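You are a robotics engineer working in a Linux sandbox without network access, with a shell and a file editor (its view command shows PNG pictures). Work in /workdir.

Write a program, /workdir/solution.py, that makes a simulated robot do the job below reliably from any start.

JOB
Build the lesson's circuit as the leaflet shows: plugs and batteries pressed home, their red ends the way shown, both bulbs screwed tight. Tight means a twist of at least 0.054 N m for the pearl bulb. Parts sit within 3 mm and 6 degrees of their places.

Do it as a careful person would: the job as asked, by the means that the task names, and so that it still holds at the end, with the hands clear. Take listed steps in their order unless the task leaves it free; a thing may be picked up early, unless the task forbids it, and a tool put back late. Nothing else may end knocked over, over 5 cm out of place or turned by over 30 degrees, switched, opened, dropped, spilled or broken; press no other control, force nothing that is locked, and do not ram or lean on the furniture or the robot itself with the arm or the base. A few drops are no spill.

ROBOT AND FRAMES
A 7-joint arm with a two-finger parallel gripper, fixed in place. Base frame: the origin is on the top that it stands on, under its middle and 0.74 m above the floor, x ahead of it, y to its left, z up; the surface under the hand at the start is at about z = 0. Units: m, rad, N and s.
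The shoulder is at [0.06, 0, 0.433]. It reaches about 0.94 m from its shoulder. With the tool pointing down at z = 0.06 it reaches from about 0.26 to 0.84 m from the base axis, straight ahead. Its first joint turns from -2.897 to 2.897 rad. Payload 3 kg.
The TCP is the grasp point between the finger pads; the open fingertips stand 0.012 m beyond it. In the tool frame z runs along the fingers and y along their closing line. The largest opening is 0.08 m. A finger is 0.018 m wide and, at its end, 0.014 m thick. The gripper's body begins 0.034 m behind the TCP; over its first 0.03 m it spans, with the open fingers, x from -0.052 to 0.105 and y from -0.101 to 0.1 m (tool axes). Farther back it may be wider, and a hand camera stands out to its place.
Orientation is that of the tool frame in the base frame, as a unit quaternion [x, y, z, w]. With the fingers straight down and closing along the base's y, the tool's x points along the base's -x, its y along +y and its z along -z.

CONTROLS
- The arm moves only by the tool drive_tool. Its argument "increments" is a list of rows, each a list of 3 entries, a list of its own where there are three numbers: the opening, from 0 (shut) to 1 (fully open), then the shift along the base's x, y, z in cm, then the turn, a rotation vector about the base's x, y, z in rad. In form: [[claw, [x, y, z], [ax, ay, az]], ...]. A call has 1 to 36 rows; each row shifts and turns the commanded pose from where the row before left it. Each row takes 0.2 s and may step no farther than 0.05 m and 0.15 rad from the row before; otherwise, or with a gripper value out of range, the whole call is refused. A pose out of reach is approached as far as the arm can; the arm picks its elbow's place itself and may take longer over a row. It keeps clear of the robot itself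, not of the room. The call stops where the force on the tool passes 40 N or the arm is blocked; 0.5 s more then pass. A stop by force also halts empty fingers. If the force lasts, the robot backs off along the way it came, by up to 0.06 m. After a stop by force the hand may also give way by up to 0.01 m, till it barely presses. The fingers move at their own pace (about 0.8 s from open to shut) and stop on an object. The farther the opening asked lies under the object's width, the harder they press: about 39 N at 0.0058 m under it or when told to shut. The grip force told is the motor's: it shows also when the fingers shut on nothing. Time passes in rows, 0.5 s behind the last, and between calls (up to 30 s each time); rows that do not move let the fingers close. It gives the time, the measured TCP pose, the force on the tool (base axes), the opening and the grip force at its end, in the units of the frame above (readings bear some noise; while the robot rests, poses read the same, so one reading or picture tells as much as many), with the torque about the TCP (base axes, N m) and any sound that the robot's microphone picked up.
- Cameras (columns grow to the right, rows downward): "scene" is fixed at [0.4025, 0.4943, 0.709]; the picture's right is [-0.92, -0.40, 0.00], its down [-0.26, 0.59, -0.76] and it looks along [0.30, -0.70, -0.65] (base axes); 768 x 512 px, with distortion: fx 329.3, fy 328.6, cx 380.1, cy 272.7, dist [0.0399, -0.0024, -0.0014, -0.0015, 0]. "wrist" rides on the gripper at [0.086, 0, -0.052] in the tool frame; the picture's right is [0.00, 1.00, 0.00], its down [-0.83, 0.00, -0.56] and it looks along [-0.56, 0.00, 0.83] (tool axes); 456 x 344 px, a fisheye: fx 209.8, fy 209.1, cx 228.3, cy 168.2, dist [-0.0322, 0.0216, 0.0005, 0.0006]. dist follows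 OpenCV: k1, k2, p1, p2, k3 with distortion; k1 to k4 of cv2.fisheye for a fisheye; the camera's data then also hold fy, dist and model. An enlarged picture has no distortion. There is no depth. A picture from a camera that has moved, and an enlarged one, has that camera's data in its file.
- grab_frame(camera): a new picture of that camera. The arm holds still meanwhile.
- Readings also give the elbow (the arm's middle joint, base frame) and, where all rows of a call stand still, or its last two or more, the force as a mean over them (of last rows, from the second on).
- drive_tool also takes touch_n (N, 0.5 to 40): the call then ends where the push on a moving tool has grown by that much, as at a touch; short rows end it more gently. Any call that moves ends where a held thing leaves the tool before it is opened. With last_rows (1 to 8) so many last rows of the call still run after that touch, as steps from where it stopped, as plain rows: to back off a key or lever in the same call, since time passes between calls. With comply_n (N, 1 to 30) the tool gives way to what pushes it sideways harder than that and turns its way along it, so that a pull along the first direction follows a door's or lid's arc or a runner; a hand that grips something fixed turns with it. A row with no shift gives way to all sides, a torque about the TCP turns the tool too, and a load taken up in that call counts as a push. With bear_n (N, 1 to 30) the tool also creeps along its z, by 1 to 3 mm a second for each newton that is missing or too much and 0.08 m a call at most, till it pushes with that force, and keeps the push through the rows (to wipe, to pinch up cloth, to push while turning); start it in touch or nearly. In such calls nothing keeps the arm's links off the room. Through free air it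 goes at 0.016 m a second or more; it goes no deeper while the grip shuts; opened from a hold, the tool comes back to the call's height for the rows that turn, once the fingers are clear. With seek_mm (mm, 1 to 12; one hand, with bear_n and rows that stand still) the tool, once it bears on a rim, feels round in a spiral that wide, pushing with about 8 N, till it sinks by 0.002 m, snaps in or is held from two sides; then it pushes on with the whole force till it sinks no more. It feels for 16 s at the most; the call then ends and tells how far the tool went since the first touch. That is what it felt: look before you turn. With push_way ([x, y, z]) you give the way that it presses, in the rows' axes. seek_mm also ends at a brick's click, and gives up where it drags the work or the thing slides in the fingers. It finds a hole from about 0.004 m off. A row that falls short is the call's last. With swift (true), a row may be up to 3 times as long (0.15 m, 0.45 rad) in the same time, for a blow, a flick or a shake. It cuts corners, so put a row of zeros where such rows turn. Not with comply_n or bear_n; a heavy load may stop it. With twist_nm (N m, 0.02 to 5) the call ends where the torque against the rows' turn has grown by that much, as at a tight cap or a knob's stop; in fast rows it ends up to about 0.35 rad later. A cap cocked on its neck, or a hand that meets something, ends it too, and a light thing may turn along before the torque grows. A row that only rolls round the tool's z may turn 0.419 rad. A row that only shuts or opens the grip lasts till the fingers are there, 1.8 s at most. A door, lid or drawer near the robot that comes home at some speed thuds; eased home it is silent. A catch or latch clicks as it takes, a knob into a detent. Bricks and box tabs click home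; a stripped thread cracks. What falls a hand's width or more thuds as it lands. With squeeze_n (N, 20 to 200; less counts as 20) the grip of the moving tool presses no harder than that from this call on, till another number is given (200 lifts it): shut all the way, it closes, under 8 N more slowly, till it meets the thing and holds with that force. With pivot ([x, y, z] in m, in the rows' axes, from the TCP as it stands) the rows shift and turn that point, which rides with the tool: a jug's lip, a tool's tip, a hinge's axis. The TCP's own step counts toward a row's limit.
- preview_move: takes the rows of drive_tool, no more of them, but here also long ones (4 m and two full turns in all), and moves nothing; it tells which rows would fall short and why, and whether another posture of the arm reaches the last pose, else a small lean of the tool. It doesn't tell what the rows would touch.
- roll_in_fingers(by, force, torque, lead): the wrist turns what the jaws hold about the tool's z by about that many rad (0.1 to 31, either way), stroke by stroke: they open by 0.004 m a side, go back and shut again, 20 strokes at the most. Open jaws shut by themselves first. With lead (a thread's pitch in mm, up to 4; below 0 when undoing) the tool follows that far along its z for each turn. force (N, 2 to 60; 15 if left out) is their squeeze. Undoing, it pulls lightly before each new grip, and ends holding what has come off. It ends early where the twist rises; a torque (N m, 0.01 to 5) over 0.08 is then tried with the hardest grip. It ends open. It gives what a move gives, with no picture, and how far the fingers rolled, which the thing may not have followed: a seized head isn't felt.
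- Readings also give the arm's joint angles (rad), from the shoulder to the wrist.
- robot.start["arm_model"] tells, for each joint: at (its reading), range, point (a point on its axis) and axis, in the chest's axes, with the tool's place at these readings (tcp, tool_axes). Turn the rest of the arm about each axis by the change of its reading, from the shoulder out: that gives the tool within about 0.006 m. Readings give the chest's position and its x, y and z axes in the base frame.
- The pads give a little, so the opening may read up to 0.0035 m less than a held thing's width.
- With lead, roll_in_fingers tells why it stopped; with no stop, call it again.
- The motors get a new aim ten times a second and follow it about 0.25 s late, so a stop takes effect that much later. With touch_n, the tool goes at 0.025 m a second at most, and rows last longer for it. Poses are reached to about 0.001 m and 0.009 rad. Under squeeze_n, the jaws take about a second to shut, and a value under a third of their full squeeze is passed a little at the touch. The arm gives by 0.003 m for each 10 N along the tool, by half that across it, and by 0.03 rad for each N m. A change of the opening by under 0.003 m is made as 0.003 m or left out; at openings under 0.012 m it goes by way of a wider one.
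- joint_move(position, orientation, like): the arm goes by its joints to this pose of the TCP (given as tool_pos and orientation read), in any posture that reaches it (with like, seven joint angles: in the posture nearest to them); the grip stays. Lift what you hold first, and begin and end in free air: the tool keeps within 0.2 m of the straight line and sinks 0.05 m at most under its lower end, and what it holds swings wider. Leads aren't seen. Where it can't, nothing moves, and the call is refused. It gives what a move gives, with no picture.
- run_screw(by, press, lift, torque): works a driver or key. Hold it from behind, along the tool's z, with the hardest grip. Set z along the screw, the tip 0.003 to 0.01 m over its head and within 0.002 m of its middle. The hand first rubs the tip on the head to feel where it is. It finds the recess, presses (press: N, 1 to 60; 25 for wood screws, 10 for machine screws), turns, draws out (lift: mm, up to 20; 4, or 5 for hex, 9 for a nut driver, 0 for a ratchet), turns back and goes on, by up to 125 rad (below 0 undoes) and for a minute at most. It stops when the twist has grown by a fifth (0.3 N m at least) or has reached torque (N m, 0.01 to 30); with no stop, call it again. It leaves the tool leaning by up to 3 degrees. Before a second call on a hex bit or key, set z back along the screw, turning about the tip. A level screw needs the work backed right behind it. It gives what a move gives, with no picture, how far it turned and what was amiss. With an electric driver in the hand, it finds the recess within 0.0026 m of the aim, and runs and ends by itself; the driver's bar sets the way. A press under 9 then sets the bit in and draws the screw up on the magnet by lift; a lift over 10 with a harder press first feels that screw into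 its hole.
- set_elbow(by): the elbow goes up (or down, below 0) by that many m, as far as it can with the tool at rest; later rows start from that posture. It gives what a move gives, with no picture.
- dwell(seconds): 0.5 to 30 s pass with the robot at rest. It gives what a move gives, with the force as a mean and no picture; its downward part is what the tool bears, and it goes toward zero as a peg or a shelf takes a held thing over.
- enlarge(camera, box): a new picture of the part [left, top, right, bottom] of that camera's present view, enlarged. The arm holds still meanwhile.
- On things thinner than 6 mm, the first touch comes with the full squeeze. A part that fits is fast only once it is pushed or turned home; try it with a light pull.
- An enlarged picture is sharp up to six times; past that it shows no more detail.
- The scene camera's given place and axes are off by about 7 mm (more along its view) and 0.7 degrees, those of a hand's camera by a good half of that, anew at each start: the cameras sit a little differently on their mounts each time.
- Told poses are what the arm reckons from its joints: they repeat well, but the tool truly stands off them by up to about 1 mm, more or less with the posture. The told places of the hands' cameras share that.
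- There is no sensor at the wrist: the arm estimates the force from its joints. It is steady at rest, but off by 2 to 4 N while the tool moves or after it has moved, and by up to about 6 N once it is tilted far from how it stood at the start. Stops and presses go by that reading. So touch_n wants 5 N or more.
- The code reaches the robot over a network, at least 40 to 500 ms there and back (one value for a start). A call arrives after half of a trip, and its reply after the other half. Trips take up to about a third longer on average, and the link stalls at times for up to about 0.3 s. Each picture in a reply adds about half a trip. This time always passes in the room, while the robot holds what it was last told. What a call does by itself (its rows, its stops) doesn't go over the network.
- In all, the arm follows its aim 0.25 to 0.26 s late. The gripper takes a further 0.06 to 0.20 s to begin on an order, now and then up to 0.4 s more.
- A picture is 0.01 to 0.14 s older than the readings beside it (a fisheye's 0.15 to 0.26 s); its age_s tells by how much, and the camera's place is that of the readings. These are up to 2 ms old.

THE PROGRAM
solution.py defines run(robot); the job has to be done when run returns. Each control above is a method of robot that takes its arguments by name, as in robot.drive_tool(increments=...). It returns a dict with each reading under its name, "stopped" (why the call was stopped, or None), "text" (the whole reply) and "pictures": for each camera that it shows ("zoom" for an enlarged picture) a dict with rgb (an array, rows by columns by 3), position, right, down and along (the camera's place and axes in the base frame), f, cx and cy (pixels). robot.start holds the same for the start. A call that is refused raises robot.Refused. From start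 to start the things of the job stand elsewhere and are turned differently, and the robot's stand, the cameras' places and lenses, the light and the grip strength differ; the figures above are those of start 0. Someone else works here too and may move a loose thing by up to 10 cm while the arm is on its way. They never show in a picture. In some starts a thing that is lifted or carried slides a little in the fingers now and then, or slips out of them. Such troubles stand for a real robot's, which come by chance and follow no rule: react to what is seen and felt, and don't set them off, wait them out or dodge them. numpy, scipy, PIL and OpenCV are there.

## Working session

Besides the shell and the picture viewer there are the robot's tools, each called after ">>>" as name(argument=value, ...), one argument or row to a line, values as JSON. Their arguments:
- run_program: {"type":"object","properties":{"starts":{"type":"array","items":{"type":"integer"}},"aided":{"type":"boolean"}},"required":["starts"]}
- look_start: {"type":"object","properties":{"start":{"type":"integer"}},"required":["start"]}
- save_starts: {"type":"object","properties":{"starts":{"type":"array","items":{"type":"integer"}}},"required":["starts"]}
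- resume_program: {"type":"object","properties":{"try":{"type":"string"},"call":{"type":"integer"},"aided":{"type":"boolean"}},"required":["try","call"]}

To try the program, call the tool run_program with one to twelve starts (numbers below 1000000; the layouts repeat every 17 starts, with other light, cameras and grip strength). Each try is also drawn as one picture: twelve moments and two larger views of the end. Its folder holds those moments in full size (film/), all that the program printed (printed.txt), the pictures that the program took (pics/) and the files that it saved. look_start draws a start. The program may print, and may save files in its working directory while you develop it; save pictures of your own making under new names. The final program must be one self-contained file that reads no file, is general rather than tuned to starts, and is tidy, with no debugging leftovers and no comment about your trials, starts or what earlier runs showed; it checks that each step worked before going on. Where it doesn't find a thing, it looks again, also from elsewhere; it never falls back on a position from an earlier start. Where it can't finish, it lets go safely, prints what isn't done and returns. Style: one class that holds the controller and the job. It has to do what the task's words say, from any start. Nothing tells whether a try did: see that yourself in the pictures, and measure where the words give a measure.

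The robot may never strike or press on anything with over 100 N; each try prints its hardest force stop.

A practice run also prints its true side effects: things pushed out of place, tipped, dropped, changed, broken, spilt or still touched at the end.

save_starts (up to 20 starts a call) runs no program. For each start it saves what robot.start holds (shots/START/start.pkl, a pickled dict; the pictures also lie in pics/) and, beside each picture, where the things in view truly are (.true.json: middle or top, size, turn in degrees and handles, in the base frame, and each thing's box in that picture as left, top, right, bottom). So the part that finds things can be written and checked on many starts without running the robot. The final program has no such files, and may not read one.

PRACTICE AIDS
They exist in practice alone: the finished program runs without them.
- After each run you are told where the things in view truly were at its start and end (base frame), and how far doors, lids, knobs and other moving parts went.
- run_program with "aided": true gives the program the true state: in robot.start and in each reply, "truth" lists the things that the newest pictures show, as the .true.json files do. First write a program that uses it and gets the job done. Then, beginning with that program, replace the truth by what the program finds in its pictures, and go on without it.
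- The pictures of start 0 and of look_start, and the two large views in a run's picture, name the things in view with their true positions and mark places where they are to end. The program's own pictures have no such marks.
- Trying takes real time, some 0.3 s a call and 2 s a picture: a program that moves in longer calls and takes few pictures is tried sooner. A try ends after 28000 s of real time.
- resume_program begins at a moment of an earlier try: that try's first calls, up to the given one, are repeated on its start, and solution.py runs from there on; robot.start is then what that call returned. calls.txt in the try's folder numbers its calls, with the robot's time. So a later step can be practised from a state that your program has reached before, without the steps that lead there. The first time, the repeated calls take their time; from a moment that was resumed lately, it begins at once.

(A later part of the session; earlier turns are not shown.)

```bash
cd /workdir; sed -n 95,243p src/b_models.py; cat src/d_motion.py
```

```text
def rack_model(sockets, bulb_holes=(), cradles=()):
    marks = [mark(PAINTS['hole'], disc(x + side * PIN_OFFSET, y, 2.8), 22, 1.2) for x, y in sockets for side in (-1, 1)]
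    marks += [mark(PAINTS['hole'], disc(x, y, 5), 22, 1.5) for x, y in bulb_holes]
    posts = [span((x + side * 16, x + side * 23), (y - 13, y + 13), (22, 28)) for x, y in cradles for side in (-1, 1)]
    slab = block('wood', (100, 130, 11), 0.5, (0, 0, 11))
    return SimpleNamespace(shape=shape([slab], marks, 6 * MM), top=RACK_TOP, boxes=[bounds(slab), *posts],
                           handles=walls(slab), sockets=sockets, bulb_holes=bulb_holes, cradles=cradles)


PANEL = panel_model()
RACKS = [rack_model([(x, y) for x in (-46, 46) for y in (-95, -31.7, 31.7, 95)]),
         rack_model([(-46, -95), (-46, -31.7), (-46, 31.7)], [(46, -95), (46, -31.7)], [(46, 31.7), (0, 95)])]

# The leaflet, from the middle of its foot; the walls, the lab stand and the shelf, from where the panel stood at first.
LEAFLET_WIDTH, LEAFLET_LEAN = 424, spun(X, -30 * DEG)
LEAFLET_BOXES = placed(LEAFLET_LEAN, [span((-217, 217), (-1, 40), (0, 310))])
SURROUNDINGS = [span((-2000, 2000), (340, 1000), (0, 2000)), span((760, 1000), (-2000, 2000), (0, 2000)),
                span((570, 760), (190, 340), (0, 600)), span((-2000, 2000), (60, 340), (740, 2000))]


def grips(width, closing, approach, angles, seats, cost=0.0, middle=(0, 0, 0)):
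    """Tool poses in a thing's frame. A seat is where the gripped middle sits between the pads, x and z, and a cost."""
    tools, costs = [], []
    for angle, side, (x, z, extra) in itertools.product(angles, (1, -1), seats):
        ahead = turn(closing, angle * DEG) @ approach
        axes = np.column_stack([np.cross(side * closing, ahead), side * closing, ahead])
        tools.append(pose(np.multiply(middle, MM), axes) @ pose((-x * MM, 0, -z * MM)))
        costs.append(cost + extra)
    return SimpleNamespace(width=width * MM, tools=np.array(tools), costs=np.array(costs))


def presses(width, top):
    """Tool poses with the fingertips just over a thing's top. A leaning hand bears on the centre line with its edge."""
    family = grips(width, X, -Z, range(-50, 51, 5), [(0, 13, 0.0)], middle=(0, 0, top))
    for k, tool in enumerate(family.tools):
        lean = round(tool[2, 0], 3)
        family.tools[k] = tool @ pose((8 * MM * np.sign(lean), 0, 0))
        family.costs[k] = 1.5 * (lean != 0) + 8 * lean ** 2
    return family


def pushes():
    """Tool poses with the shut fingers just over the ground, behind a thing that is to be pushed along x."""
    tools, costs = [], []
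    for k, lean, aside, room in itertools.product(range(4), (0, -20, 20), (-10, -5, 0, 5, 10), (1.5, 4, 8)):
        place = (-(9, 14.5)[k % 2] - room, aside, 14 + abs(lean) / (8, 4)[k % 2])
        tools.append(pose(np.multiply(place, MM), turn(Y, lean * DEG) @ turn(Z, k * np.pi / 2) @ DOWNWARD))
        costs.append(0.3 * (k % 2) + 0.05 * abs(lean) + 0.1 * abs(aside) + 0.1 * room)
    return SimpleNamespace(tools=np.array(tools), costs=np.array(costs))


PUSHES = pushes()
PLUG_SEATS = [(0, 6, 0.0), (0, 9.5, 0.15), (0, 13, 0.8)]
BY_ENDS = grips(54, X, -Z, range(-180, 180, 5), PLUG_SEATS)
OFF_CENTRE = grips(54, X, -Z, (-100, -90, -80, 80, 90, 100), [(x, 6, abs(x) / 4) for x in (-7, -4, 4, 7)])
BY_SIDES = grips(22, Y, -Z, range(-50, 51, 10), PLUG_SEATS[:2], 0.3)
BY_FACES = [grips(20, Z, side * Y, range(-40, 41, 20), PLUG_SEATS[:2], 0.3) for side in (1, -1)]
BY_CORNERS = [grips(20, Z, side * Y, (-25, -12, 0, 12, 25), [(0, 9, 0.0)], 2.0, (x, -7.5 * side, 0))
              for side in (1, -1) for x in (-20.5, 20.5)]
ON_TOP = presses(17, 10)


def plug(name, paint, ink, lines, knob=(), red_end=False):
    """A plug in its own frame: x along it, away from a red end, and z from the pins to its top."""
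    body = block(paint, (27, 11, 10), 2)
    pins = [lathe('steel', [(0.8, -25), (2, -23), (2, -10)], pose((x * MM, 0, 0))) for x in (-PIN_OFFSET, PIN_OFFSET)]
    blurred_ink = np.r_[PAINTS[paint][:2], -0.5, 1.2, ink]
    marks = [mark(blurred_ink, oblong(x, y), 10.4) for x, y in lines]
    rough = [body]
    if red_end:
        marks.append(mark(PAINTS['red'], oblong((-25, -14), (-9, 9)), 10.4))
        marks += [mark(PAINTS['red'], oblong((-27, -16.5), (-7.5, 7.5)), 11, frame=spun(X, a * DEG)) for a in (-90, 90)]
        rough.append(block('red', (5.5, 11, 10), 2, (-21.5, 0, 0)))
    ends = [np.eye(4), spun(Z, np.pi)]
    return SimpleNamespace(
        name=name, paint=PAINTS[paint], shape=shape([body, *pins, *knob], marks), rough=shape(rough, spacing=3 * MM),
        boxes=[bounds(solid) for solid in (body, *knob, *pins)],
        attitudes=[turn(Z, yaw * DEG) @ turn(Y, pitch * DEG) @ turn(X, roll * DEG)
                   for yaw in range(0, 360 if red_end else 180, 10) for pitch in (0, -25, 25) for roll in (0, 45)],
        rests=[(Y, 0, 11), (-Y, 0, 11), (Z, 0, 10), (-Z, 0, 10)],
        twins=[end @ spun(X, k * np.pi / 2) for end in ends[:1 + red_end] for k in range(4)],
        alike=ends[:2 - red_end], grips=[BY_ENDS, OFF_CENTRE, BY_SIDES] + BY_CORNERS + ([] if knob else BY_FACES),
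        slips=[(1, 0.3, 0.003), (2, 2, 0.03), (4, 4, 0.15)],
        fastening=ON_TOP, squeeze=200, home=36 * MM, entry=7 * MM, rim=15 * MM)


DARK, LIGHT = (-2.2, 0.3), (0.1, 1.3)
LEADS = [((-23, -10), (-0.8, 0.8)), ((10, 23), (-0.8, 0.8))]
LINE = [((-23, 23), (-0.8, 0.8))]
FRAME = [((-10, 10), (3.8, 5)), ((-10, 10), (-5, -3.8)), ((-10, -8.8), (-5, 5)), ((8.8, 10), (-5, 5))]
BULB_SOCKET = [lathe('steel', [(7.5, 10), (7.5, 20)])]
BUTTON = [lathe('steel', [(8, 10), (8, 13.5)]), lathe('black', [(6.3, 13.5), (6.3, 18), (5.3, 19)])]
DOME = [lathe('green', [(5, 10), (5, 15), (4.4, 17.6), (2.6, 19.4), (0, 20)])]
LINK = plug('link', 'black', LIGHT, LINE)
FUSE = plug('fuse', 'orange', DARK, LINE + FRAME)
RESISTOR = plug('resistor', 'blue', LIGHT, LEADS + FRAME)
SWITCH = plug('push switch', 'red', LIGHT, LEADS, BUTTON)
DIODE = plug('diode', 'green', LIGHT, LEADS[1:], DOME, red_end=True)
BUZZER = plug('buzzer', 'grey', DARK, LEADS[1:], [lathe('black', [(8.5, 10), (8.5, 16.3), (7.8, 17.2)])], red_end=True)
WHITE_LAMP = plug('white lamp', 'white', DARK, LEADS, BULB_SOCKET)
YELLOW_LAMP = plug('yellow lamp', 'yellow', DARK, LEADS, BULB_SOCKET)


def battery():
    """A battery along x, its red end toward -x."""
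    frame = spun(Y, np.pi / 2)
    cell = shape([lathe('red', [(7, -24), (7, -11)], frame), lathe('navy', [(7, -11), (7, 25)], frame)])
    return SimpleNamespace(
        name='battery', paint=PAINTS['navy'], shape=cell, rough=cell, boxes=[span((-25, 25), (-6.5, 6.5), (-6.5, 6.5))],
        attitudes=[turn(Z, yaw * DEG) for yaw in range(0, 360, 10)], rests=[(X, 90, 7.2)], twins=[np.eye(4)],
        alike=[spun(X, angle * DEG) for angle in range(0, 360, 4)], squeeze=200,
        grips=[grips(14, Y, -Z, [0], [(0, 6, 0.0), (0, 8.5, 0.5)]),
               grips(14, Y, -Z, [-30, -20, -10, 10, 20, 30], [(0, 8.5, 0.0)], 2.0),
               grips(50, X, -Z, [0], [(x, 7.5, abs(x) / 3) for x in (0, -4, 4, -7, 7)], 3.0)],
        slips=[(4, 4, 0.15)] * 2, fastening=presses(0, 7), home=37 * MM, entry=None, rim=12 * MM)


def bulb():
    """A bulb about the middle of its glass, its thread toward -z."""
    glass = lathe('white', [(8.4 * np.sin(a), 8.6 * np.cos(a)) for a in np.arange(0, 120, 18) * DEG] + [(5.3, -10.5)])
    whole = shape([glass, lathe('steel', [(4.7, -10.5), (4.7, -17.8), (2.5, -19.3)])], spacing=MM)
    families = [grips(16.8, X, -Z, range(0, 125, 5), [(0, 3.8, 0.0), (0, 8.5, 0.3), (5, 8.3, 0.6), (-5, 8.3, 0.6)])]
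    down, points = turn(X, 79 * DEG) @ -Z, np.vstack([solid.points for solid in whole.solids]) / MM
    seats = [(x, 7.5, x * x / 8) for x in range(-6, 7, 2)]
    for slant in range(-60, 61, 10):
        closing = turn(down, slant * DEG) @ np.cross(down, X)
        ends = points[[np.argmin(points @ closing), np.argmax(points @ closing)]]
        families.append(grips(round(np.ptp(ends @ closing)), closing, down, (-12, 0, 12), seats,
                              2.0 + (slant / 35) ** 2, ends.mean(0)))
    return SimpleNamespace(
        name='bulb', paint=PAINTS['white'], shape=whole, rough=whole,
        boxes=[span((-7.5, 7.5), (-7.5, 7.5), (-8, 8)), span((-4.5, 4.5), (-4.5, 4.5), (-19, -8))],
        attitudes=[np.eye(3)] + [turn(Z, yaw * DEG) @ turn(Y, 79 * DEG) for yaw in range(0, 360, 20)],
        rests=[(Z, 79, 8.3), (Z, 0, 10.3)], twins=[np.eye(4)],
        alike=[spun(Z, angle * DEG) for angle in range(0, 360, 10)], squeeze=25, slips=[(4, 0.3, 0.01)] * 2,
        grips=families, fastening=grips(16.8, X, -Z, [0], [(0, 3.8, 0.0)]), home=66.4 * MM, entry=4.3 * MM, rim=9 * MM)


BATTERY, BULB = battery(), bulb()
KINDS = [SWITCH, FUSE, LINK, WHITE_LAMP, YELLOW_LAMP, RESISTOR, DIODE, BUZZER, BULB, BATTERY]

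# The leaflet's steps, each from left to right. Every red end points left.
LESSON = [[(SWITCH, SOCKETS[0]), (FUSE, SOCKETS[1])],
          [(LINK, SOCKETS[2]), (WHITE_LAMP, SOCKETS[3]), (YELLOW_LAMP, SOCKETS[4])],
          [(RESISTOR, SOCKETS[5]), (DIODE, SOCKETS[6]), (LINK, SOCKETS[7])],
          [(RESISTOR, SOCKETS[8]), (BUZZER, SOCKETS[9]), (LINK, SOCKETS[10])],
          [(BULB, SOCKETS[3]), (BULB, SOCKETS[4])],
          [(BATTERY, HOLDERS[0]), (BATTERY, HOLDERS[1])]]
# ---------------------------------------------------------------- the robot and its job

TRAVEL_FLOOR, HOVER, TRAVEL_CEILING = 0.08, 0.135, 0.42
LIFT, SHOVE, STRIDE = 0.03, 0.06, 2.5 * MM
ELBOW_ROOM = 0.155  # How far a socket should be from the trunk's axis.
SWERVE = 53  # How far a pushed board turns, in rad, by the length of the push times its distance from the middle.
STRAY = 0.042  # How far a board may be slid from where it stood.
PLAY = 3.5 * MM
ARM_GAP = 0.015
USUAL_STRAIN = 0.8
TIGHT = 0.08
SURE = 2.5
PATIENCE, TIME_LIMIT = 30, 5000
ZONES = [(-0.34, 0), (0.34, 0), (0, -0.05), (-0.36, -0.22), (0.36, -0.22), (-0.38, 0.2), (0.38, 0.2), (0, -0.25),
         (-0.58, 0), (0.58, 0)]


class Setback(Exception):
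    """A step did not work out."""


class CircuitBuilder:
    """Finds the parts, plans each one's way to its place on the panel and puts it there."""

    def __init__(self, robot):
        self.robot = robot
        self.random = np.random.default_rng(0)
        self.heard, self.at_rest = '', True
        self.note(robot.start)
        self.aim, self.claw = self.tool, 1.0
        self.lens = robot.start['pictures']['wrist']
        self.mount = inverse(self.tool) @ camera_pose(self.lens)
        self.gain, self.fix = 1 / 255, np.eye(4)
        self.panel = self.leaflet = self.held = self.in_hand = None
        self.boards, self.parts, self.clutter, self.way_out = [], [], [], []
        self.bare_spots, self.attempts = [], []
        self.last_seen = None
        self.surveyed, self.fumbles, self.boldness, self.patience = False, 0, 0.0, PATIENCE
        self.places = [SimpleNamespace(step=step, kind=kind, pose=flat(x * MM, y * MM, kind.home))
                       for step, items in enumerate(LESSON) for kind, (x, y) in items]

    # ------------------------------------------------------------ talking to the robot

    def call(self, control, **arguments):
        try:
            reply = getattr(self.robot, control)(**arguments)
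        except self.robot.Refused as refusal:
            raise Setback(f'{control} was refused: {refusal}') from None
        if 'tool_pos' in reply:
            self.note(reply)
        self.at_rest = control in ('dwell', 'enlarge')
        return reply

    def note(self, reply):
        self.tool = pose(reply['tool_pos'], Rotation.from_quat(reply['orientation']).as_matrix())
        self.joints = np.array(reply['joint angles'])
        self.gap, self.force, self.clock = reply['finger_gap'], np.array(reply['force']), reply['clock']
        self.heard += str(reply.get('heard') or '')

    def rows(self, waypoints, step):
        rows = []
        for start, end in zip([self.aim, *waypoints], waypoints):
            change = difference(end, start)
            count = int(np.ceil(max(1, np.linalg.norm(change[:3]) / step, np.linalg.norm(change[3:]) / 0.1)))
            rows += [[self.claw, (change[:3] * 100 / count).tolist(), (change[3:] / count).tolist()]] * count
        return rows

    def drive(self, waypoints, step=0.02, **options):
        """Straight lines through the poses; whether the tool got to the last one without a stop."""
        rows = self.rows(waypoints, step)
        for first in range(0, len(rows), 36):
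            reply = self.call('drive_tool', increments=rows[first:first + 36], **options)
            stopped = reply['stopped'] or 'short by' in reply['text']
            if stopped:
                break
        self.aim = self.tool if stopped else waypoints[-1]
        self.check_grip(reply)
        return not stopped

    def shift(self, by, **options):
        return self.drive([moved(self.aim, by)], **options)

    def settle(self, waypoints):
        """Goes through the poses, and takes out what the readings then show the tool to be off by."""
        arrived = self.drive(waypoints)
        error = difference(waypoints[-1], self.tool)
        if not arrived or np.linalg.norm(error[:3]) > 5 * MM or np.linalg.norm(error[3:]) > 0.05:
            self.aim = self.tool
            raise Setback('the hand did not get where it was sent')
        if np.linalg.norm(error[:3]) > 0.7 * MM or np.linalg.norm(error[3:]) > 0.012:
            self.drive([nudged(self.aim, error)])

    def set_opening(self, opening, **options):
        self.claw = float(np.clip(opening / FULL_OPENING, 0, 1))
        self.drive([self.aim], **options)

    def check_grip(self, reply):
        if self.held and (self.gap < 5 * MM or 'left the tool' in str(reply['stopped'])):
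            part, self.held = self.held, None
            self.lose(part, (self.tool @ self.in_hand)[:3, 3], 'slipped out of the fingers')

    # ------------------------------------------------------------ moving through free air

    def furniture(self, margin=0.0):
        boxes = STAND + (placed(self.panel.origin, SURROUNDINGS) if self.panel else [])
        if self.leaflet is not None:
            boxes += placed(self.leaflet, LEAFLET_BOXES)
        return [(T, half + margin) for T, half in boxes]

    def things(self, *without):
        """The boxes of the boards and of the parts that lie or sit somewhere."""
        return [box for thing in self.boards + self.parts if all(thing is not other for other in (self.held, *without))
                for box in placed(thing.pose, thing.kind.boxes)]

    def room(self, *without):
        """Everything that is known to be in the way, as stacked boxes."""
        table = span((-2000, 2000), (-2000, 2000), (-100, 0))
        return stacked([table] + self.furniture(2.5 * MM) + self.things(*without) + self.clutter)

    def air(self):
        """The same for free travel: a floor covers all that is low, and the leaflet too until it is found."""
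        floor = 0.3 if self.leaflet is None else TRAVEL_FLOOR
        return stacked([span((-2000, 2000), (-2000, 2000), (-100, floor / MM))] + self.furniture())

    def carried(self):
        boxes = HAND_BODY + fingers(self.gap)
        return boxes + placed(self.in_hand, self.held.kind.boxes) if self.held else boxes

    def air_gaps(self, joints, air):
        return np.minimum(arm_gaps(joints, air), box_gaps(link_frames(joints)[:, 7], self.carried(), air).min(1))

    def route(self, goal):
        """Postures from here to the goal, with clear straight joint moves between them."""
        air = self.air()
        nodes = [self.joints, goal]
        needed = min(0.02, self.air_gaps(np.array(nodes), air).min() - 2 * MM)
        for end in nodes[:2]:
            tool = link_frames(end)[7]
            outward = unit((tool[:3, 3] - SHOULDER) * [1, 1, 0])
            for shift in (0.06 * Z, 0.14 * Z, 0.08 * (Z + outward), 0.08 * (Z - outward)):
                nodes.append(nearest_posture(moved(tool, shift), end))
            nodes += [np.array([np.arctan2(outward[1], outward[0]), -0.3, 0, bend, 0, 0.85, end[6]]) for bend in (2.55, 2.75)]
        nodes = [joints for joints in nodes if joints is not None]
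        for extra in (0, 30, 80):
            for _ in range(extra):
                mix = nodes[0] + (goal - nodes[0]) * self.random.random() + self.random.normal(0, 0.4, 7)
                nodes.append(np.clip(mix, *JOINT_RANGE.T))
            tools = link_frames(nodes)[:, 7]
            fitting = (self.air_gaps(np.array(nodes), air) > needed) & (tools[:, 2, 3] < TRAVEL_CEILING) & (tools[:, 2, 2] < -0.3)
            nodes = nodes[:2] + list(itertools.compress(nodes[2:], fitting[2:]))
            queue, reached = [(0.0, 0.0, (0,))], set()
            while queue:
                _, length, path = heapq.heappop(queue)
                here = nodes[path[-1]]
                if path[-1] in reached:
                    continue
                if len(path) > 1:
                    before = nodes[path[-2]]
                    samples = np.linspace(before, here, 3 + int(np.linalg.norm(here - before) / 0.04))
                    if self.air_gaps(samples, air).min() < needed:
                        continue
                if path[-1] == 1:
                    return [nodes[k] for k in path[1:]]
                reached.add(path[-1])
                for k, node in enumerate(nodes):
                    if k not in reached:
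                        further = length + 0.3 + np.linalg.norm(node - here)
                        heapq.heappush(queue, (further + np.linalg.norm(goal - node), further, path + (k,)))
        raise Setback('there is no clear way for the arm')

    def swing(self, goal, splits=4):
        """One straight joint move; if it is long or the robot refuses it, its halves."""
        start, tool = self.joints, link_frames(goal)[7]
        if np.abs(goal - start).max() < 1.5 or not splits:
            try:
                reply = self.call('joint_move', position=tool[:3, 3].tolist(), like=goal.tolist(),
                                  orientation=Rotation.from_matrix(tool[:3, :3]).as_quat().tolist())
            except Setback:
                if not splits:
                    raise
            else:
                self.aim = self.tool if reply['stopped'] else tool
                self.check_grip(reply)
                if reply['stopped']:
                    raise Setback('a move was stopped: ' + reply['stopped'])
                return
        self.swing((start + goal) / 2, splits - 1)
        self.swing(goal, splits - 1)

    def travel(self, goal):
        self.withdraw()
        for joints in self.route(goal):
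            self.swing(joints)

    def descend(self, tool, way):
        """Takes the hand along a planned way to just above the tool's pose."""
        self.travel(way.joints)
        self.way_out = [moved(tool, shift) for shift in way.up]
        self.settle([moved(tool, shift) for shift in way.down])

    def withdraw(self):
        """Back up into free air along the way that the hand came down."""
        for _ in range(3):
            ahead = [T for T in self.way_out if T[2, 3] > self.tool[2, 3] + MM]
            if not ahead or self.drive(ahead, step=0.015):
                break
        self.way_out = []

    def best_posture(self, tool, room, needed):
        """The easiest clear posture for the tool's pose, with its cost; (None, inf) if there is none."""
        found = postures(tool)
        costs = strain(found) + 0.02 * ((found - self.joints) ** 2).sum(1)
        order = np.argsort(costs)
        for some, tolerance in ((order[:6], 1.0), (order, np.inf)):
            if len(some):
                gaps = arm_gaps(found[some], room)
                totals = np.where(gaps > needed, costs[some] + 3 * np.exp((needed - gaps) / 0.008), np.inf)
                if totals.min() < costs[some[0]] + tolerance:
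                    return found[some[np.argmin(totals)]], totals.min()
        return None, np.inf
```

```bash
cd /workdir; cat src/e_looking.py; cat stage/trace.py; cat dev/t21.py dev/t44.py dev/state.py
```

```text
    # ------------------------------------------------------------ looking

    def look(self, point, radius):
        """An enlarged view from the hand's camera of a ball round the point."""
        if not self.at_rest:
            self.check_grip(self.call('dwell', seconds=0.5))
        local = apply(inverse(self.tool @ self.mount @ self.fix), point)
        size = np.array(self.lens['rgb'].shape[1::-1])
        half = np.minimum(self.lens['f'] * np.arctan2(radius, np.linalg.norm(local)), size / 2)
        middle = np.clip(lens_pixels(self.lens, local)[0], half, size - half)
        box = np.r_[middle - half, middle + half].round().astype(int).tolist()
        picture = self.call('enlarge', camera='wrist', box=box)['pictures']['zoom']
        return as_view(picture, self.gain, self.fix, placed(self.tool, HAND_BODY + fingers(self.gap)))

    def blinds(self, *without):
        """The boxes that may hide a thing from the camera."""
        boxes = self.things(*without) + self.furniture()
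        if self.held and all(self.held is not other for other in without):
            boxes += placed(self.tool @ self.in_hand, self.held.kind.boxes)
        return [(T, np.maximum(half - 1.5 * MM, MM)) for T, half in boxes]

    def view_from(self, point, radius, distance, slant, others=(), heading=None):
        """Takes the camera to a place that suits the distance and slant asked, away from the other views, and looks."""
        count = 4000
        lean = Rotation.from_rotvec(self.random.normal(0, 0.28, (count, 3)) * [1, 1, 0])
        axes = (lean * Rotation.from_rotvec(self.random.uniform(-np.pi, np.pi, (count, 1)) * Z)).as_matrix() @ DOWNWARD
        leeway = max(0.0, 28 * DEG - np.arctan2(radius, distance)) * self.random.uniform(-1, 1, (2, count))
        rays = unit(np.column_stack([-np.tan(18 * DEG + leeway[0]), np.tan(leeway[1]), np.ones(count)]))
        rays = np.einsum('nij,nj->ni', axes, rays)
        stretch = 1 + self.random.random(count) ** 3
        places = point - (distance * stretch)[:, None] * rays - axes @ self.mount[:3, 3]
        costs = (np.abs(np.arccos(-rays[:, 2]) / DEG - slant) / 8) ** 2 + 4 * (stretch - 1) + lean.magnitude()
        costs += 2 * np.linalg.norm(places - self.tool[:3, 3], axis=1)
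        costs += 0.3 * Rotation.from_matrix(axes @ self.tool[:3, :3].T).magnitude()
        for other in others:
            costs += np.maximum(50 - np.arccos(rays @ unit(point - other.eye[:3, 3])) / DEG, 0) / 5
        if heading is not None:
            costs += 3 * (1 - axes[:, :, 0] @ heading)
        wrists = places - 0.207 * axes[:, :, 2] - SHOULDER
        costs[(np.linalg.norm(wrists, axis=1) > 0.78) | (places[:, 2] < HOVER)] = np.inf
        air, blinds, options = self.air(), stacked(self.blinds()), []
        probes = point + 0.3 * radius * np.array([X, -X, Y, -Y, 0 * Z])
        probes[:, 2] = np.maximum(point[2] - 0.01, ground(probes, self.boards) + 5 * MM)
        for k in np.argsort(costs)[:np.isfinite(costs).sum()]:
            tool = pose(places[k], axes[k])
            if box_gaps([tool], self.carried(), air).min() > 0.02:
                joints, effort = self.best_posture(tool, air, 0.025)
                if joints is not None:
                    covered = hidden(probes, (tool @ self.mount)[:3, 3], *blinds).mean()
                    options.append((costs[k] + effort + 5 * covered, joints))
            if len(options) == 25:
                break
        if not options:
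            raise Setback('there is no place to look from')
        self.travel(min(options, key=lambda option: option[0])[1])
        return self.look(point, radius)

    def find_panel(self):
        """Looks down on the table from high up, in one direction after another, till the panel shows."""
        self.leaflet = None
        self.shift((0.42 - self.aim[2, 3]) * Z, step=0.045)
        for reach, bearing in itertools.product((0.44, 0.55), (0.1, -0.5, 0.7, -1.1, 1.3)):
            tool = spun(Z, bearing) @ pose((reach, 0, 0.42), turn(Y, 10 * DEG) @ DOWNWARD)
            joints, _ = self.best_posture(tool, self.air(), ARM_GAP)
            if joints is None:
                continue
            self.travel(joints)
            view = self.look(apply(spun(Z, bearing), (reach - 0.06, 0, PANEL_TOP)), 0.24)
            T = spot_panel(view)
            if T is not None:
                white = from_above(view, T, (0.14, 0.06), PANEL_TOP)[0].reshape(-1, 3)
                self.gain = 0.7 / 255 / np.median(white, 0)
                self.panel = SimpleNamespace(kind=PANEL, pose=T, origin=T)
                self.boards = [self.panel]
                return
        raise Setback('the panel was not found')

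    def calibrate(self):
        """Views of the panel from all round give its pose and the camera's true place on the hand."""
        middle = apply(self.panel.pose, PANEL_TOP * Z)
        views = [self.view_from(middle, radius, distance, slant, heading=self.panel.pose[:3, :3] @ turn(Z, side * DEG) @ X)
                 for radius, distance, slant, side in ((0.17, 0.33, 8, -90), (0.13, 0.2, 28, -90), (0.13, 0.2, 25, 0),
                                                       (0.17, 0.3, 25, 60), (0.13, 0.2, 25, 180), (0.17, 0.3, 25, 140))]
        told = views[0].eye
        found = fit(PANEL.shape, self.panel.pose, views, (8, 6, 5, 4, 3, 2, 1, 0.7, 0.5),
                    (1, 1, 0.2 * MM, 0.0003, 0.0003, 1), blinds=self.blinds(self.panel), calibrate=True)
        if agreement(found) < 0.5:
            raise Setback('the views of the panel do not agree')
        self.panel.pose, self.fix = found[0], self.fix @ inverse(told) @ views[0].eye

    def find_racks(self):
        """Finds the rack on either side of the panel; the one that shows bulb holes more clearly is the lamp rack."""
        sides, views = [], []
        for x, y in ZONES[:2]:
            zone = self.panel.pose @ flat(x, y, RACK_TOP)
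            for radius, slant in ((0.23, 0), (0.28, 20), (0.32, 30)):
                view = self.view_from(zone[:3, 3], radius, 0.42, slant)
                outlines = sorted(spot_racks(view, zone), key=lambda T: np.linalg.norm(T[:3, 3] - zone[:3, 3]))
                if outlines:
                    sides.append([max((fit(rack.shape, outlines[0] @ spun(Z, yaw), [view], (4, 3, 2, 1, 0.7), RESTING)
                                       for yaw in (0, np.pi)), key=merit) for rack in RACKS])
                    break
            views.append((zone, view))
        sides.sort(key=lambda fits: merit(fits[1]) - merit(fits[0]))
        self.boards += [SimpleNamespace(kind=RACKS[k], pose=fits[k][0], origin=fits[k][0]) for k, fits in enumerate(sides)]
        return [self.chart(zone, view) for zone, view in views]

    def chart(self, zone, view):
        """A map of what stands out in a view; what is bulky there counts as clutter."""
        mask, bulky, points = strangers(view, zone, (0.26, 0.28), self.boards, self.furniture(0.012))
        for row, column in np.argwhere(ndimage.uniform_filter(bulky * 1.0, 9)[4::9, 4::9] > 0.5) * 9 + 4:
            cell = pose((*points[row, column, :2], 0.012), zone[:3, :3])
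            if all(np.linalg.norm(cell[:3, 3] - other[:3, 3]) > 0.015 for other, _ in self.clutter):
                self.clutter.append((cell, np.array([0.009, 0.009, 0.012])))
        return SimpleNamespace(view=view, mask=mask, points=points)

    def survey(self):
        self.find_panel()
        view = self.view_from(apply(self.panel.pose, (0, 0.14, 0)), 0.36, 0.45, 10)
        self.leaflet = spot_leaflet(view, self.panel.pose)
        self.calibrate()
        self.leaflet = spot_leaflet(self.view_from(apply(self.leaflet, (0, 0, 0.02)), 0.28, 0.36, 10), self.panel.pose)
        self.search(KINDS, self.find_racks(), thorough=False)
        self.surveyed = True

    def missing(self, kind, sureness=0.0):
        known = sum(part.kind is kind and part.conviction > sureness for part in self.parts)
        return sum(place.kind is kind for place in self.places) > known

    def search(self, kinds, charts=(), thorough=True):
        """Inspects whatever stands out on the table, zone by zone, till these kinds of part are all accounted for."""
        zones = [self.panel.pose @ flat(x, y, RACK_TOP) for x, y in ZONES]
        if self.last_seen is not None:
            zones.sort(key=lambda zone: np.linalg.norm(zone[:2, 3] - self.last_seen[:2]))
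            zones.insert(0, pose((*self.last_seen[:2], RACK_TOP), self.panel.pose[:3, :3]))
        visits = [(zone, 5, 0.45) for zone in zones[len(charts):]]
        visits += [(zone, 35, 0.25) for zone in zones if thorough]
        slabs = [placed(board.pose, board.kind.boxes)[0] for board in self.boards] + placed(self.leaflet, LEAFLET_BOXES)
        charts, tried, least, in_vain = list(charts), [], 0.45, 0
        while any(self.missing(kind, SURE) for kind in kinds) and self.clock < TIME_LIMIT:
            shares = [(point, 0.0) for point in tried] + [(point, 0.4) for point in self.bare_spots]
            leads = [likeliest(chart, self.parts, slabs, shares) for chart in charts]
            score, point = max(leads, key=lambda lead: lead[0], default=(0, None))
            if score > least and in_vain < 8:
                tried.append(point)
                part = self.inspect(point)
                in_vain = 0 if part and part.conviction > SURE else in_vain + 1
                if not part:
                    self.bare_spots.append(point)
            elif visits and any(self.missing(kind) for kind in kinds):
                (zone, slant, least), in_vain = visits.pop(0), 0
                charts.append(self.chart(zone, self.view_from(zone[:3, 3], 0.2, 0.36, slant)))
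            else:
                return

    def close_views(self, point):
        first = self.view_from(point, 0.06, 0.22, 28)
        return [first, self.view_from(point, 0.06, 0.22, 28, [first])]

    def inspect(self, point):
        """Close views of a spot, twice where in doubt. A part that lies there becomes known; one too many is forgotten."""
        part, taken = None, [other.pose[:3, 3] for other in self.parts]
        for _ in range(2):
            point = np.r_[point[:2], ground(point, self.boards) + 0.012]
            found = identify(self.close_views(point), point, self.boards, self.blinds(), taken)
            part = max(filter(None, (part, found)), key=lambda each: each.conviction, default=None)
            if not part or part.conviction > SURE:
                break
            point = part.pose[:3, 3]
        if part:
            for place in self.places:
                if place.kind is part.kind and not self.occupant(place):
                    self.take_stand(part, place)
            surplus = not self.missing(part.kind)
            self.parts.append(part)
            if surplus:
                self.forget(min(self.loose(part.kind), key=lambda other: other.conviction))
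        return part

    def follow(self, part, point):
        """Looks how a part has come to rest near the point."""
        self.forget(part)
        self.last_seen = point
        self.inspect(point)

    def take_stand(self, part, place):
        """Notes that a part stands in the holes of a place, the right way round, if its pose shows that."""
        home = self.panel.pose @ place.pose
        off = min((difference(part.pose @ turned, home) for turned in part.kind.alike), key=lambda off: off[3:] @ off[3:])
        leeway = 1.8 * MM if part.kind is BULB and off[2] > 2.5 * MM else 5 * MM
        if np.hypot(*off[:2]) < leeway and -3 * MM < off[2] < part.kind.rim - 2 * MM and np.linalg.norm(off[3:]) < 20 * DEG:
            part.place, part.pose = place, moved(home, off[:3])

    def sight_place(self, place, views):
        """The part that the views show at a place on the panel, or None."""
        kind, home = place.kind, self.panel.pose @ place.pose
        lean = 0.15 if kind is BULB else 0.05
        found = max((fit(kind.shape, moved(home, share * kind.rim * Z), views, (3, 2, 1.2, 0.8, 0.5),
                         (2 * MM, 2 * MM, 4 * MM, lean, lean, 0.05), blinds=self.blinds(self.occupant(place)))
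                     for share in (0, 0.35, 0.7)), key=merit)
        if agreement(found) < 0.45 or painted(kind, found[0], views) < 0.5:
            return None
        part = new_part(kind, found[0], np.inf)
        self.take_stand(part, place)
        return part if part.place or kind is BULB else None

    def look_again(self, places):
        """Finds the parts that the places need; one that was lost may stand at its place, or have moved with its board."""
        if self.last_seen is not None and any(self.missing(place.kind) for place in places):
            for board in self.boards:
                if ground(self.last_seen, [board]):
                    self.refind(board)
            for place in places:
                point = (self.panel.pose @ place.pose)[:3, 3]
                if self.missing(place.kind) and not self.occupant(place) and np.hypot(*(point - self.last_seen)[:2]) < 0.03:
                    self.parts += filter(None, [self.sight_place(place, self.close_views(point))])
        self.search([place.kind for place in places if self.missing(place.kind)])
        self.last_seen = None

    def forget(self, part):
        self.parts = [other for other in self.parts if other is not part]

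    def lose(self, part, point, why):
        self.forget(part)
        self.last_seen = point
        if part.conviction < SURE:
            self.bare_spots.append(point)
        raise Setback(f'the {part.kind.name} {why}')

    def confirm(self, part):
        """Checks from where the hand hovers that the part is still there, and sharpens its pose."""
        view = self.look(part.pose[:3, 3], 0.05)
        across, upward = (MM, 2 * MM) if part.place else (3 * MM, 0.3 * MM)
        found = fit(part.kind.shape, part.pose, [view], (3, 2, 1.2, 0.8, 0.5), (across, across, upward, 0.01, 0.01, 0.1),
                    blinds=self.blinds(part))
        if agreement(found) < 0.42 or np.linalg.norm(found[0][:3, 3] - part.pose[:3, 3]) > 6 * MM:
            self.lose(part, part.pose[:3, 3], 'is not where it was')
        part.pose = found[0]

    def sight_held(self):
        """Measures how the part lies in the fingers; one that has slid far is to be laid down and gripped anew.

        Its kind lists slips across the view, in depth and in lean. A wider one counts only where it fits clearly better.
        """
        kind, expected = self.held.kind, self.tool @ self.in_hand
        view = self.look(expected[:3, 3], 0.045)
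        ray, closing = unit(expected[:3, 3] - view.eye[:3, 3]), self.tool[:3, 1]
        axes = np.column_stack([unit(np.cross(closing, ray)), closing, unit(ray - closing * (ray @ closing))])

        def refine(slip, start):
            slack = np.array([slip[0] * MM, 0.7 * MM, slip[1] * MM, 0.02, slip[2], 0.02])
            step = np.r_[axes @ (slack[:3] * (start[0], 0, start[1])), closing * slack[4] * start[2]]
            return fit(kind.shape, nudged(expected, step), [view], (2, 1.2, 0.8, 0.5, 0.4), slack, axes)

        found = refine(kind.slips[0], (0, 0, 0))
        for slip in kind.slips[1:]:
            if agreement(found) < 0.85:
                other = max((refine(slip, start) for start in itertools.product((-2, 0, 2), repeat=3)), key=merit)
                found = other if agreement(other) > agreement(found) + 0.15 else found
        slid = agreement(found) < 0.33
        if slid:
            starts = itertools.product(np.arange(-3, 3.1, 0.75), np.arange(-3, 3.1, 1.5), range(-4, 5))
            found = max((refine((7, 7, 0.25), start) for start in starts), key=merit)
            self.fumbles = max(self.fumbles, 2 if agreement(found) > 0.5 else 4)
        if agreement(found) > 0.33:
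            self.in_hand = inverse(self.tool) @ found[0]
        if slid:
            raise Setback(f'the {kind.name} has slid in the fingers')

    def sight_board(self, board, point):
        """The board's pose as the camera sees it from here."""
        view = self.look(point, 0.075)
        slack = (0.7 * MM, 0.7 * MM, 0.5 * MM, 0.002, 0.002, 0.004)
        found = fit(board.kind.shape, board.pose, [view], (3, 2, 1.2, 0.8, 0.5, 0.4), slack, blinds=self.blinds(board))
        if agreement(found) > 0.35:
            return found[0]
        if self.refind(board):
            raise Setback('a board has moved')
        raise Setback('the holes are not to be seen')

    def riders(self, board):
        return [part for part in self.parts if part is not self.held and ground(part.pose[:3, 3], [board])]

    def refind(self, board, views=None):
        """Measures a whole board's pose anew; whether it has moved. What is on it has then moved with it."""
        views = views or [self.view_from(apply(board.pose, board.kind.top * Z), 0.26, 0.42, 5)]
        riders = self.riders(board)
        blinds, load = self.blinds(board, *riders), [box for part in riders for box in placed(part.pose, part.kind.boxes)]

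        def refine(x, y):
            start = board.pose @ flat(x, y, 0)
            return fit(board.kind.shape, start, views, (12, 8, 5, 3, 2, 1), RESTING,
                       blinds=blinds + placed(start @ inverse(board.pose), load))

        found = here = refine(0, 0)
        if agreement(here) < 0.5:
            steps = np.arange(-0.1, 0.11, 0.025)
            found = max((refine(x, y) for x in steps for y in steps), key=merit)
        change = np.linalg.norm(difference(found[0], board.pose) * [1, 1, 0, 0, 0, 0.15])
        if agreement(found) < 0.45 or change < 1.5 * MM:
            return False
        level = flat(*found[0][:2, 3], 0, np.arctan2(found[0][1, 0], found[0][0, 0]))
        for part in riders:
            part.pose = level @ inverse(board.pose) @ part.pose
        board.pose = level
        return True


# ======== practice tracing
import pickle, time, traceback
np.set_printoptions(precision=1, suppress=True, linewidth=200)
LOG = []
STOP_AFTER = None
_fit = fit
LAST, FITS = {}, []


def fit(model, T, views, *a, **k):
    found = _fit(model, T, views, *a, **k)
    LAST.update(model=model, start=T, found=found)
    FITS[:] = FITS[-60:] + [found]
    return found


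_likeliest, LEADS_SEEN = likeliest, []


def likeliest(*a):
    LEADS_SEEN.append(_likeliest(*a))
    return LEADS_SEEN[-1]


def tl(T):
    return '%s%d' % ('^' if T[2, 0] > 0 else 'v', np.degrees(np.arccos(min(1, -T[2, 2]))))


class Traced(CircuitBuilder):
    calls = peak = 0
    clock = 0
    seen, fresh, recent = {}, [], None

    def say(self, *a):
        print('[%d %.0fs]' % (self.calls, self.clock), *a)

    def call(self, control, **arguments):
        self.calls += 1
        try:
            reply = super().call(control, **arguments)
        except Setback as e:
            self.say('   refused', e)
            raise
        self.last = reply
        self.peak = max(self.peak, self.force[2])
        if control == 'enlarge':
            pic = dict(reply['pictures']['zoom'])
            pic['rgb'] = cv2.imencode('.jpg', pic['rgb'], [cv2.IMWRITE_JPEG_QUALITY, 97])[1]
            import sys
            self.watch(reply.get('truth'))
            LOG.append(dict(n=self.calls, pic=pic, tool=self.tool, gap=self.gap, gain=self.gain, fix=self.fix, by=sys._getframe(2).f_code.co_name,
                            held=self.held and self.held.kind.name, in_hand=self.in_hand, truth=reply.get('truth'),
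                            boards=[b.pose for b in self.boards], clutter=list(self.clutter), leaflet=self.leaflet, parts=[(p.kind.name, p.pose.copy()) for p in self.parts if p is not self.held]))
        elif control == 'roll_in_fingers' or reply.get('stopped') or reply.get('heard') or 'short' in reply.get('text', ''):
            self.say('     ', control, 'z %.1f' % (self.tool[2, 3] * 1000), 'F', np.array(reply['force']), 'gap %.1f' % (self.gap * 1000), str(reply.get('stopped'))[:70], np.array(reply.get('the tool went since the first touch', [])) * 1000, reply['text'][reply['text'].find('short') - 60:][:250] if 'short' in reply['text'] else '', reply.get('heard') or '', reply.get('fingers rolled', ''))
        return reply

    def result(self, name):
        T = LAST['found'][0]
        LOG[-1]['fit'] = T
        self.say('  ', name, 'agree %.2f n %d' % (agreement(LAST['found']), len(LAST['found'][1])), 'moved', difference(T, LAST['start']) * 1000)

    def inspect(self, point):
        part = super().inspect(point)
        self.say('inspect', apply(inverse(self.panel.pose), point)[:2] * 1000, [(p.kind.name, (p.pose[:3, 3] * 1000).round(1).tolist(), p.pose[2, :3].round(2).tolist(), round(float(p.conviction), 1)) for p in [part] if p], 'lead %.2f' % max([s for s, q in LEADS_SEEN[-30:] if q is point] + [0]))
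        return part

    def chart(self, zone, view):
        self.say('chart', apply(inverse(self.panel.pose), zone[:3, 3])[:2] * 1000)
        return super().chart(zone, view)

    def sight_place(self, place, views):
        part = super().sight_place(place, views)
        self.say('   standing', place.kind.name, part and (difference(part.pose, self.panel.pose @ place.pose)[:3] * 1000, bool(part.place)), 'agree %.2f' % agreement(LAST['found']))
        return part

    def refind(self, board, views=None):
        was = board.pose
        r = super().refind(board, views)
        self.say('   refind', r, 'agree %.2f' % agreement(LAST['found']), difference(LAST['found'][0], was) * 1000)
        return r

    def watch(self, truth):
        for t in truth or ():
            c = np.array(t['centre'])
            if t['name'] in self.seen and np.linalg.norm(c - self.tool[:3, 3]) > 0.04 and min(np.linalg.norm(c - o) for o in self.seen[t['name']]) > 0.004:
                if not (self.recent and self.recent in t['name'] and any(np.linalg.norm(c - p.pose[:3, 3]) < 0.014 for p in self.parts)):
                    self.say('!! truth', t['name'], t['centre'], 'tilt', t['tilt'], 'yaw', t['yaw'])
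            self.fresh.append((t['name'], c))
        for n, c in self.fresh:
            self.seen.setdefault(n, []).append(c)
        self.fresh = []
        self.recent = self.held.kind.name if self.held else self.recent

    def confirm(self, part):
        try:
            super().confirm(part)
        finally:
            self.result('confirm')

    def sight_held(self):
        before = self.in_hand
        super().sight_held()
        LOG[-1]['fit'] = self.tool @ self.in_hand
        self.say('   held agree %.2f' % max([agreement(f) for f in FITS[-60:] if np.allclose(f[0], LOG[-1]['fit'])] + [0]), 'gap %.1f' % (self.gap * 1000), 'change', difference(self.in_hand, before) * 1000)

    def sight_board(self, board, point):
        try:
            return super().sight_board(board, point)
        finally:
            self.result('board')

    def pick(self, part, link):
        self.say('PICK', part.kind.name, 'w%.0f' % (link.width * 1000), tl(link.tool), 'at', link.tool[:3, 3] * 1000, 'arm %.1f' % link.way.cost, 'slide' if len(link.way.up) > 2 else '')
        super().pick(part, link)

    def put(self, link, place):
        self.say('PUT', link.spot.role, tl(link.tool), 'at', link.tool[:3, 3] * 1000, 'arm %.1f' % link.way.cost)
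        super().put(link, place)

    def lower(self, height):
        left = super().lower(height)
        self.say('   lower left %.1f' % (left * 1000), 'F', np.array(self.last['force']))
        return left

    def push_home(self, height):
        n = self.calls
        self.peak = 0
        super().push_home(height)
        self.say('   push', 'snap' in self.heard, 'steps', self.calls - n - 1, 'peak %.0f' % self.peak, 'above home %.1f' % ((self.tool[2, 3] - height) * 1000))

    def press(self, part):
        self.say('PRESS', part.kind.name)
        super().press(part)

    def shove(self, move, force):
        self.say('SHOVE', tl(move.tool), move.tool[:3, 3] * 1000, move.push * 1000)
        went = super().shove(move, force)
        self.say('   went', went * 1000)
        return went

    def plan_fastening(self, part):
        link = super().plan_fastening(part)
        self.say('   fastening', tl(link.tool), 'arm %.1f' % link.way.cost)
        return link

    def screw(self, part):
        self.say('SCREW')
        super().screw(part)


def run(robot):
    b = Traced(robot)
    b.watch(robot.start.get('truth'))
    import builtins
    lines = []
    b.say = lambda *a: lines.append(' '.join(['[%d %.0fs]' % (b.calls, b.clock), *map(str, a)]))
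    globals()['print'] = lambda *a: (lines.append(' '.join(map(str, a))), builtins.print(*a))
    try:
        b.build()
    except Exception:
        print(traceback.format_exc()[-1200:])
    pickle.dump(LOG, open('log.pkl', 'wb'))
    print('END calls', b.calls, 'pics', len(LOG), 'clock %.0f' % b.clock, 'cpu %.0f' % time.process_time(), 'open', len(b.open_places()))
    open('trace.txt', 'w').write('\n'.join(lines) + '\n')
from state import *
def LOAD(f):
    return pickle.load(open(f,'rb'))
def VV(l):
    p=dict(l['pic'])
    if p['rgb'].ndim<3: p['rgb']=cv2.imdecode(p['rgb'],1)
    return as_view(p,l['gain'],l['fix'],placed(l['tool'],HAND_BODY+fingers(l['gap'])))
def mk(l,s):
    b=CircuitBuilder(SimpleNamespace(start=pickle.load(open(f'/workdir/shots/{s%17}/start.pkl','rb'))))
    b.boards=[SimpleNamespace(kind=k,pose=o,origin=o) for k,o in zip([PANEL]+RACKS,l['boards'])];b.panel=b.boards[0];b.leaflet=l['leaflet'];b.clutter=l['clutter']
    for name,T in l['parts']:
        p=new_part(KN[name],T,5)
        for pl in b.places:
            if pl.kind is p.kind and np.linalg.norm((b.panel.pose@pl.pose)[:3,3]-T[:3,3])<.012: p.place=pl;p.done=True
        b.parts.append(p)
    b.tool,b.gap=l['tool'],l['gap']
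    return b
if __name__=='__main__':
    L=LOAD('l21.pkl'); g={l['n']:l for l in L}
    b=mk(g[984],21); pl=b.places[12]
    t=time.time(); print('refind',b.refind(b.panel,[VV(g[977])]),time.time()-t,difference(b.panel.pose,g[984]['boards'][0])*1000)
    p=b.sight_place(pl,[VV(g[980]),VV(g[984])]); print(p.place,difference(p.pose,b.panel.pose@pl.pose)*1000)
    b.parts.append(p); print(say(b.plan(p,pl)))
    L=LOAD('/workdir/runs/027_start28/log.pkl'); g={l['n']:l for l in L}
    for n in (898,902):
        l=g[n]; b=mk(l,28); b.held=new_part(BATTERY,np.eye(4),5); b.parts.append(b.held); b.in_hand=l['in_hand']; b.look=lambda *a: VV(l); t=time.time()
        try: b.sight_held()
        except Setback as e: print(e,b.fumbles,difference(b.in_hand,l['in_hand'])*1000,time.time()-t)
        print(say(b.plan(b.held,None)))
from t21 import *
L=LOAD('/workdir/runs/029_start44/log.pkl'); l=min(L,key=lambda l:abs(l['n']-822)); b=mk(l,44); b.gap=0.08
b.panel.origin=L[12]['boards'][0]
pl=b.open_places()[0]; T=b.panel.pose@pl.pose; print(T[:3,3],np.hypot(*(T[:3,3]-SHOULDER)[:2]), 'origin',b.panel.origin[:2,3],b.panel.pose[:2,3])
if __name__=='__main__':
    part=b.loose(LINK)[0]; print(say(b.plan(part,pl)),'|',say(b.plan(part,None)))
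    room=b.room(part)
    for fam,name in ((BY_ENDS,'ends'),(BY_SIDES,'sides')):
      for k,turned in enumerate(LINK.alike):
        tools=moved(T,7*MM*Z)@turned@fam.tools; tilt_=np.degrees(np.arccos(-tools[:,2,2])); c=b.tightness(tools,fam.width+2*PLAY,room)
        ok=np.nonzero(np.isfinite(c)&(tilt_<62))[0]
        res=[]
        for i in ok:
            q=postures(tools[i]); res.append((round(float(arm_gaps(q,room).max()*1000),1) if len(q) else -99, int(tilt_[i]), round(float(b.way_up(tools[i],fam.width,room).cost),1)))
        print(name,k,len(ok),sorted(res,reverse=True)[:8])
    print(b.plan_elbow_room())
import sys,pickle,time,os
from types import SimpleNamespace
src=''.join(open('/workdir/src/'+f).read()+'\n' for f in sorted(os.listdir('/workdir/src')) if f.endswith('.py'))
exec(src)
np.set_printoptions(precision=2,suppress=True,linewidth=170)
KN={k.name:k for k in KINDS}
def state(run,s,n):
    L=pickle.load(open(f'/workdir/runs/{run:03d}_start{s}/log.pkl','rb'))
    l=min(L,key=lambda l:abs(l['n']-n))
    b=CircuitBuilder(SimpleNamespace(start=pickle.load(open(f'/workdir/shots/{s%17}/start.pkl','rb'))))
    b.boards=[SimpleNamespace(kind=k,pose=o,origin=o) for k,o in zip([PANEL]+RACKS,l['boards'])];b.panel=b.boards[0];b.leaflet=l['leaflet'];b.bench=L[12]['boards'][0]
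    b.clutter=l.get('clutter',[])
    for name,T in l['parts']:
        p=new_part(KN[name],T,5)
        for pl in b.places:
            if pl.kind is p.kind and np.linalg.norm((b.panel.pose@pl.pose)[:3,3]-T[:3,3])<.012: p.place=pl;p.done=True
        b.parts.append(p)
    return b
def tilt(l): 
    T=l.tool; return '%s%d'%('^' if T[2,0]>0 else 'v',np.degrees(np.arccos(min(1,-T[2,2]))))
def say(plan):
    if not plan: return 'None'
    cost,ch=plan
    return f"{cost:.1f} "+' '.join((f'w{l.width*1000:.0f}' if i%2==0 else l.spot.role[:2])+tilt(l) for i,l in enumerate(ch))
def plans(b,name):
    for pl in b.open_places():
        if pl.kind.name==name:
            for p in b.loose(pl.kind): print(name,p.pose[:3,3]*1000,'->',(b.panel.pose@pl.pose)[:2,3]*1000,say(b.plan(p,pl)),'| free:',say(b.plan(p,None)))
```

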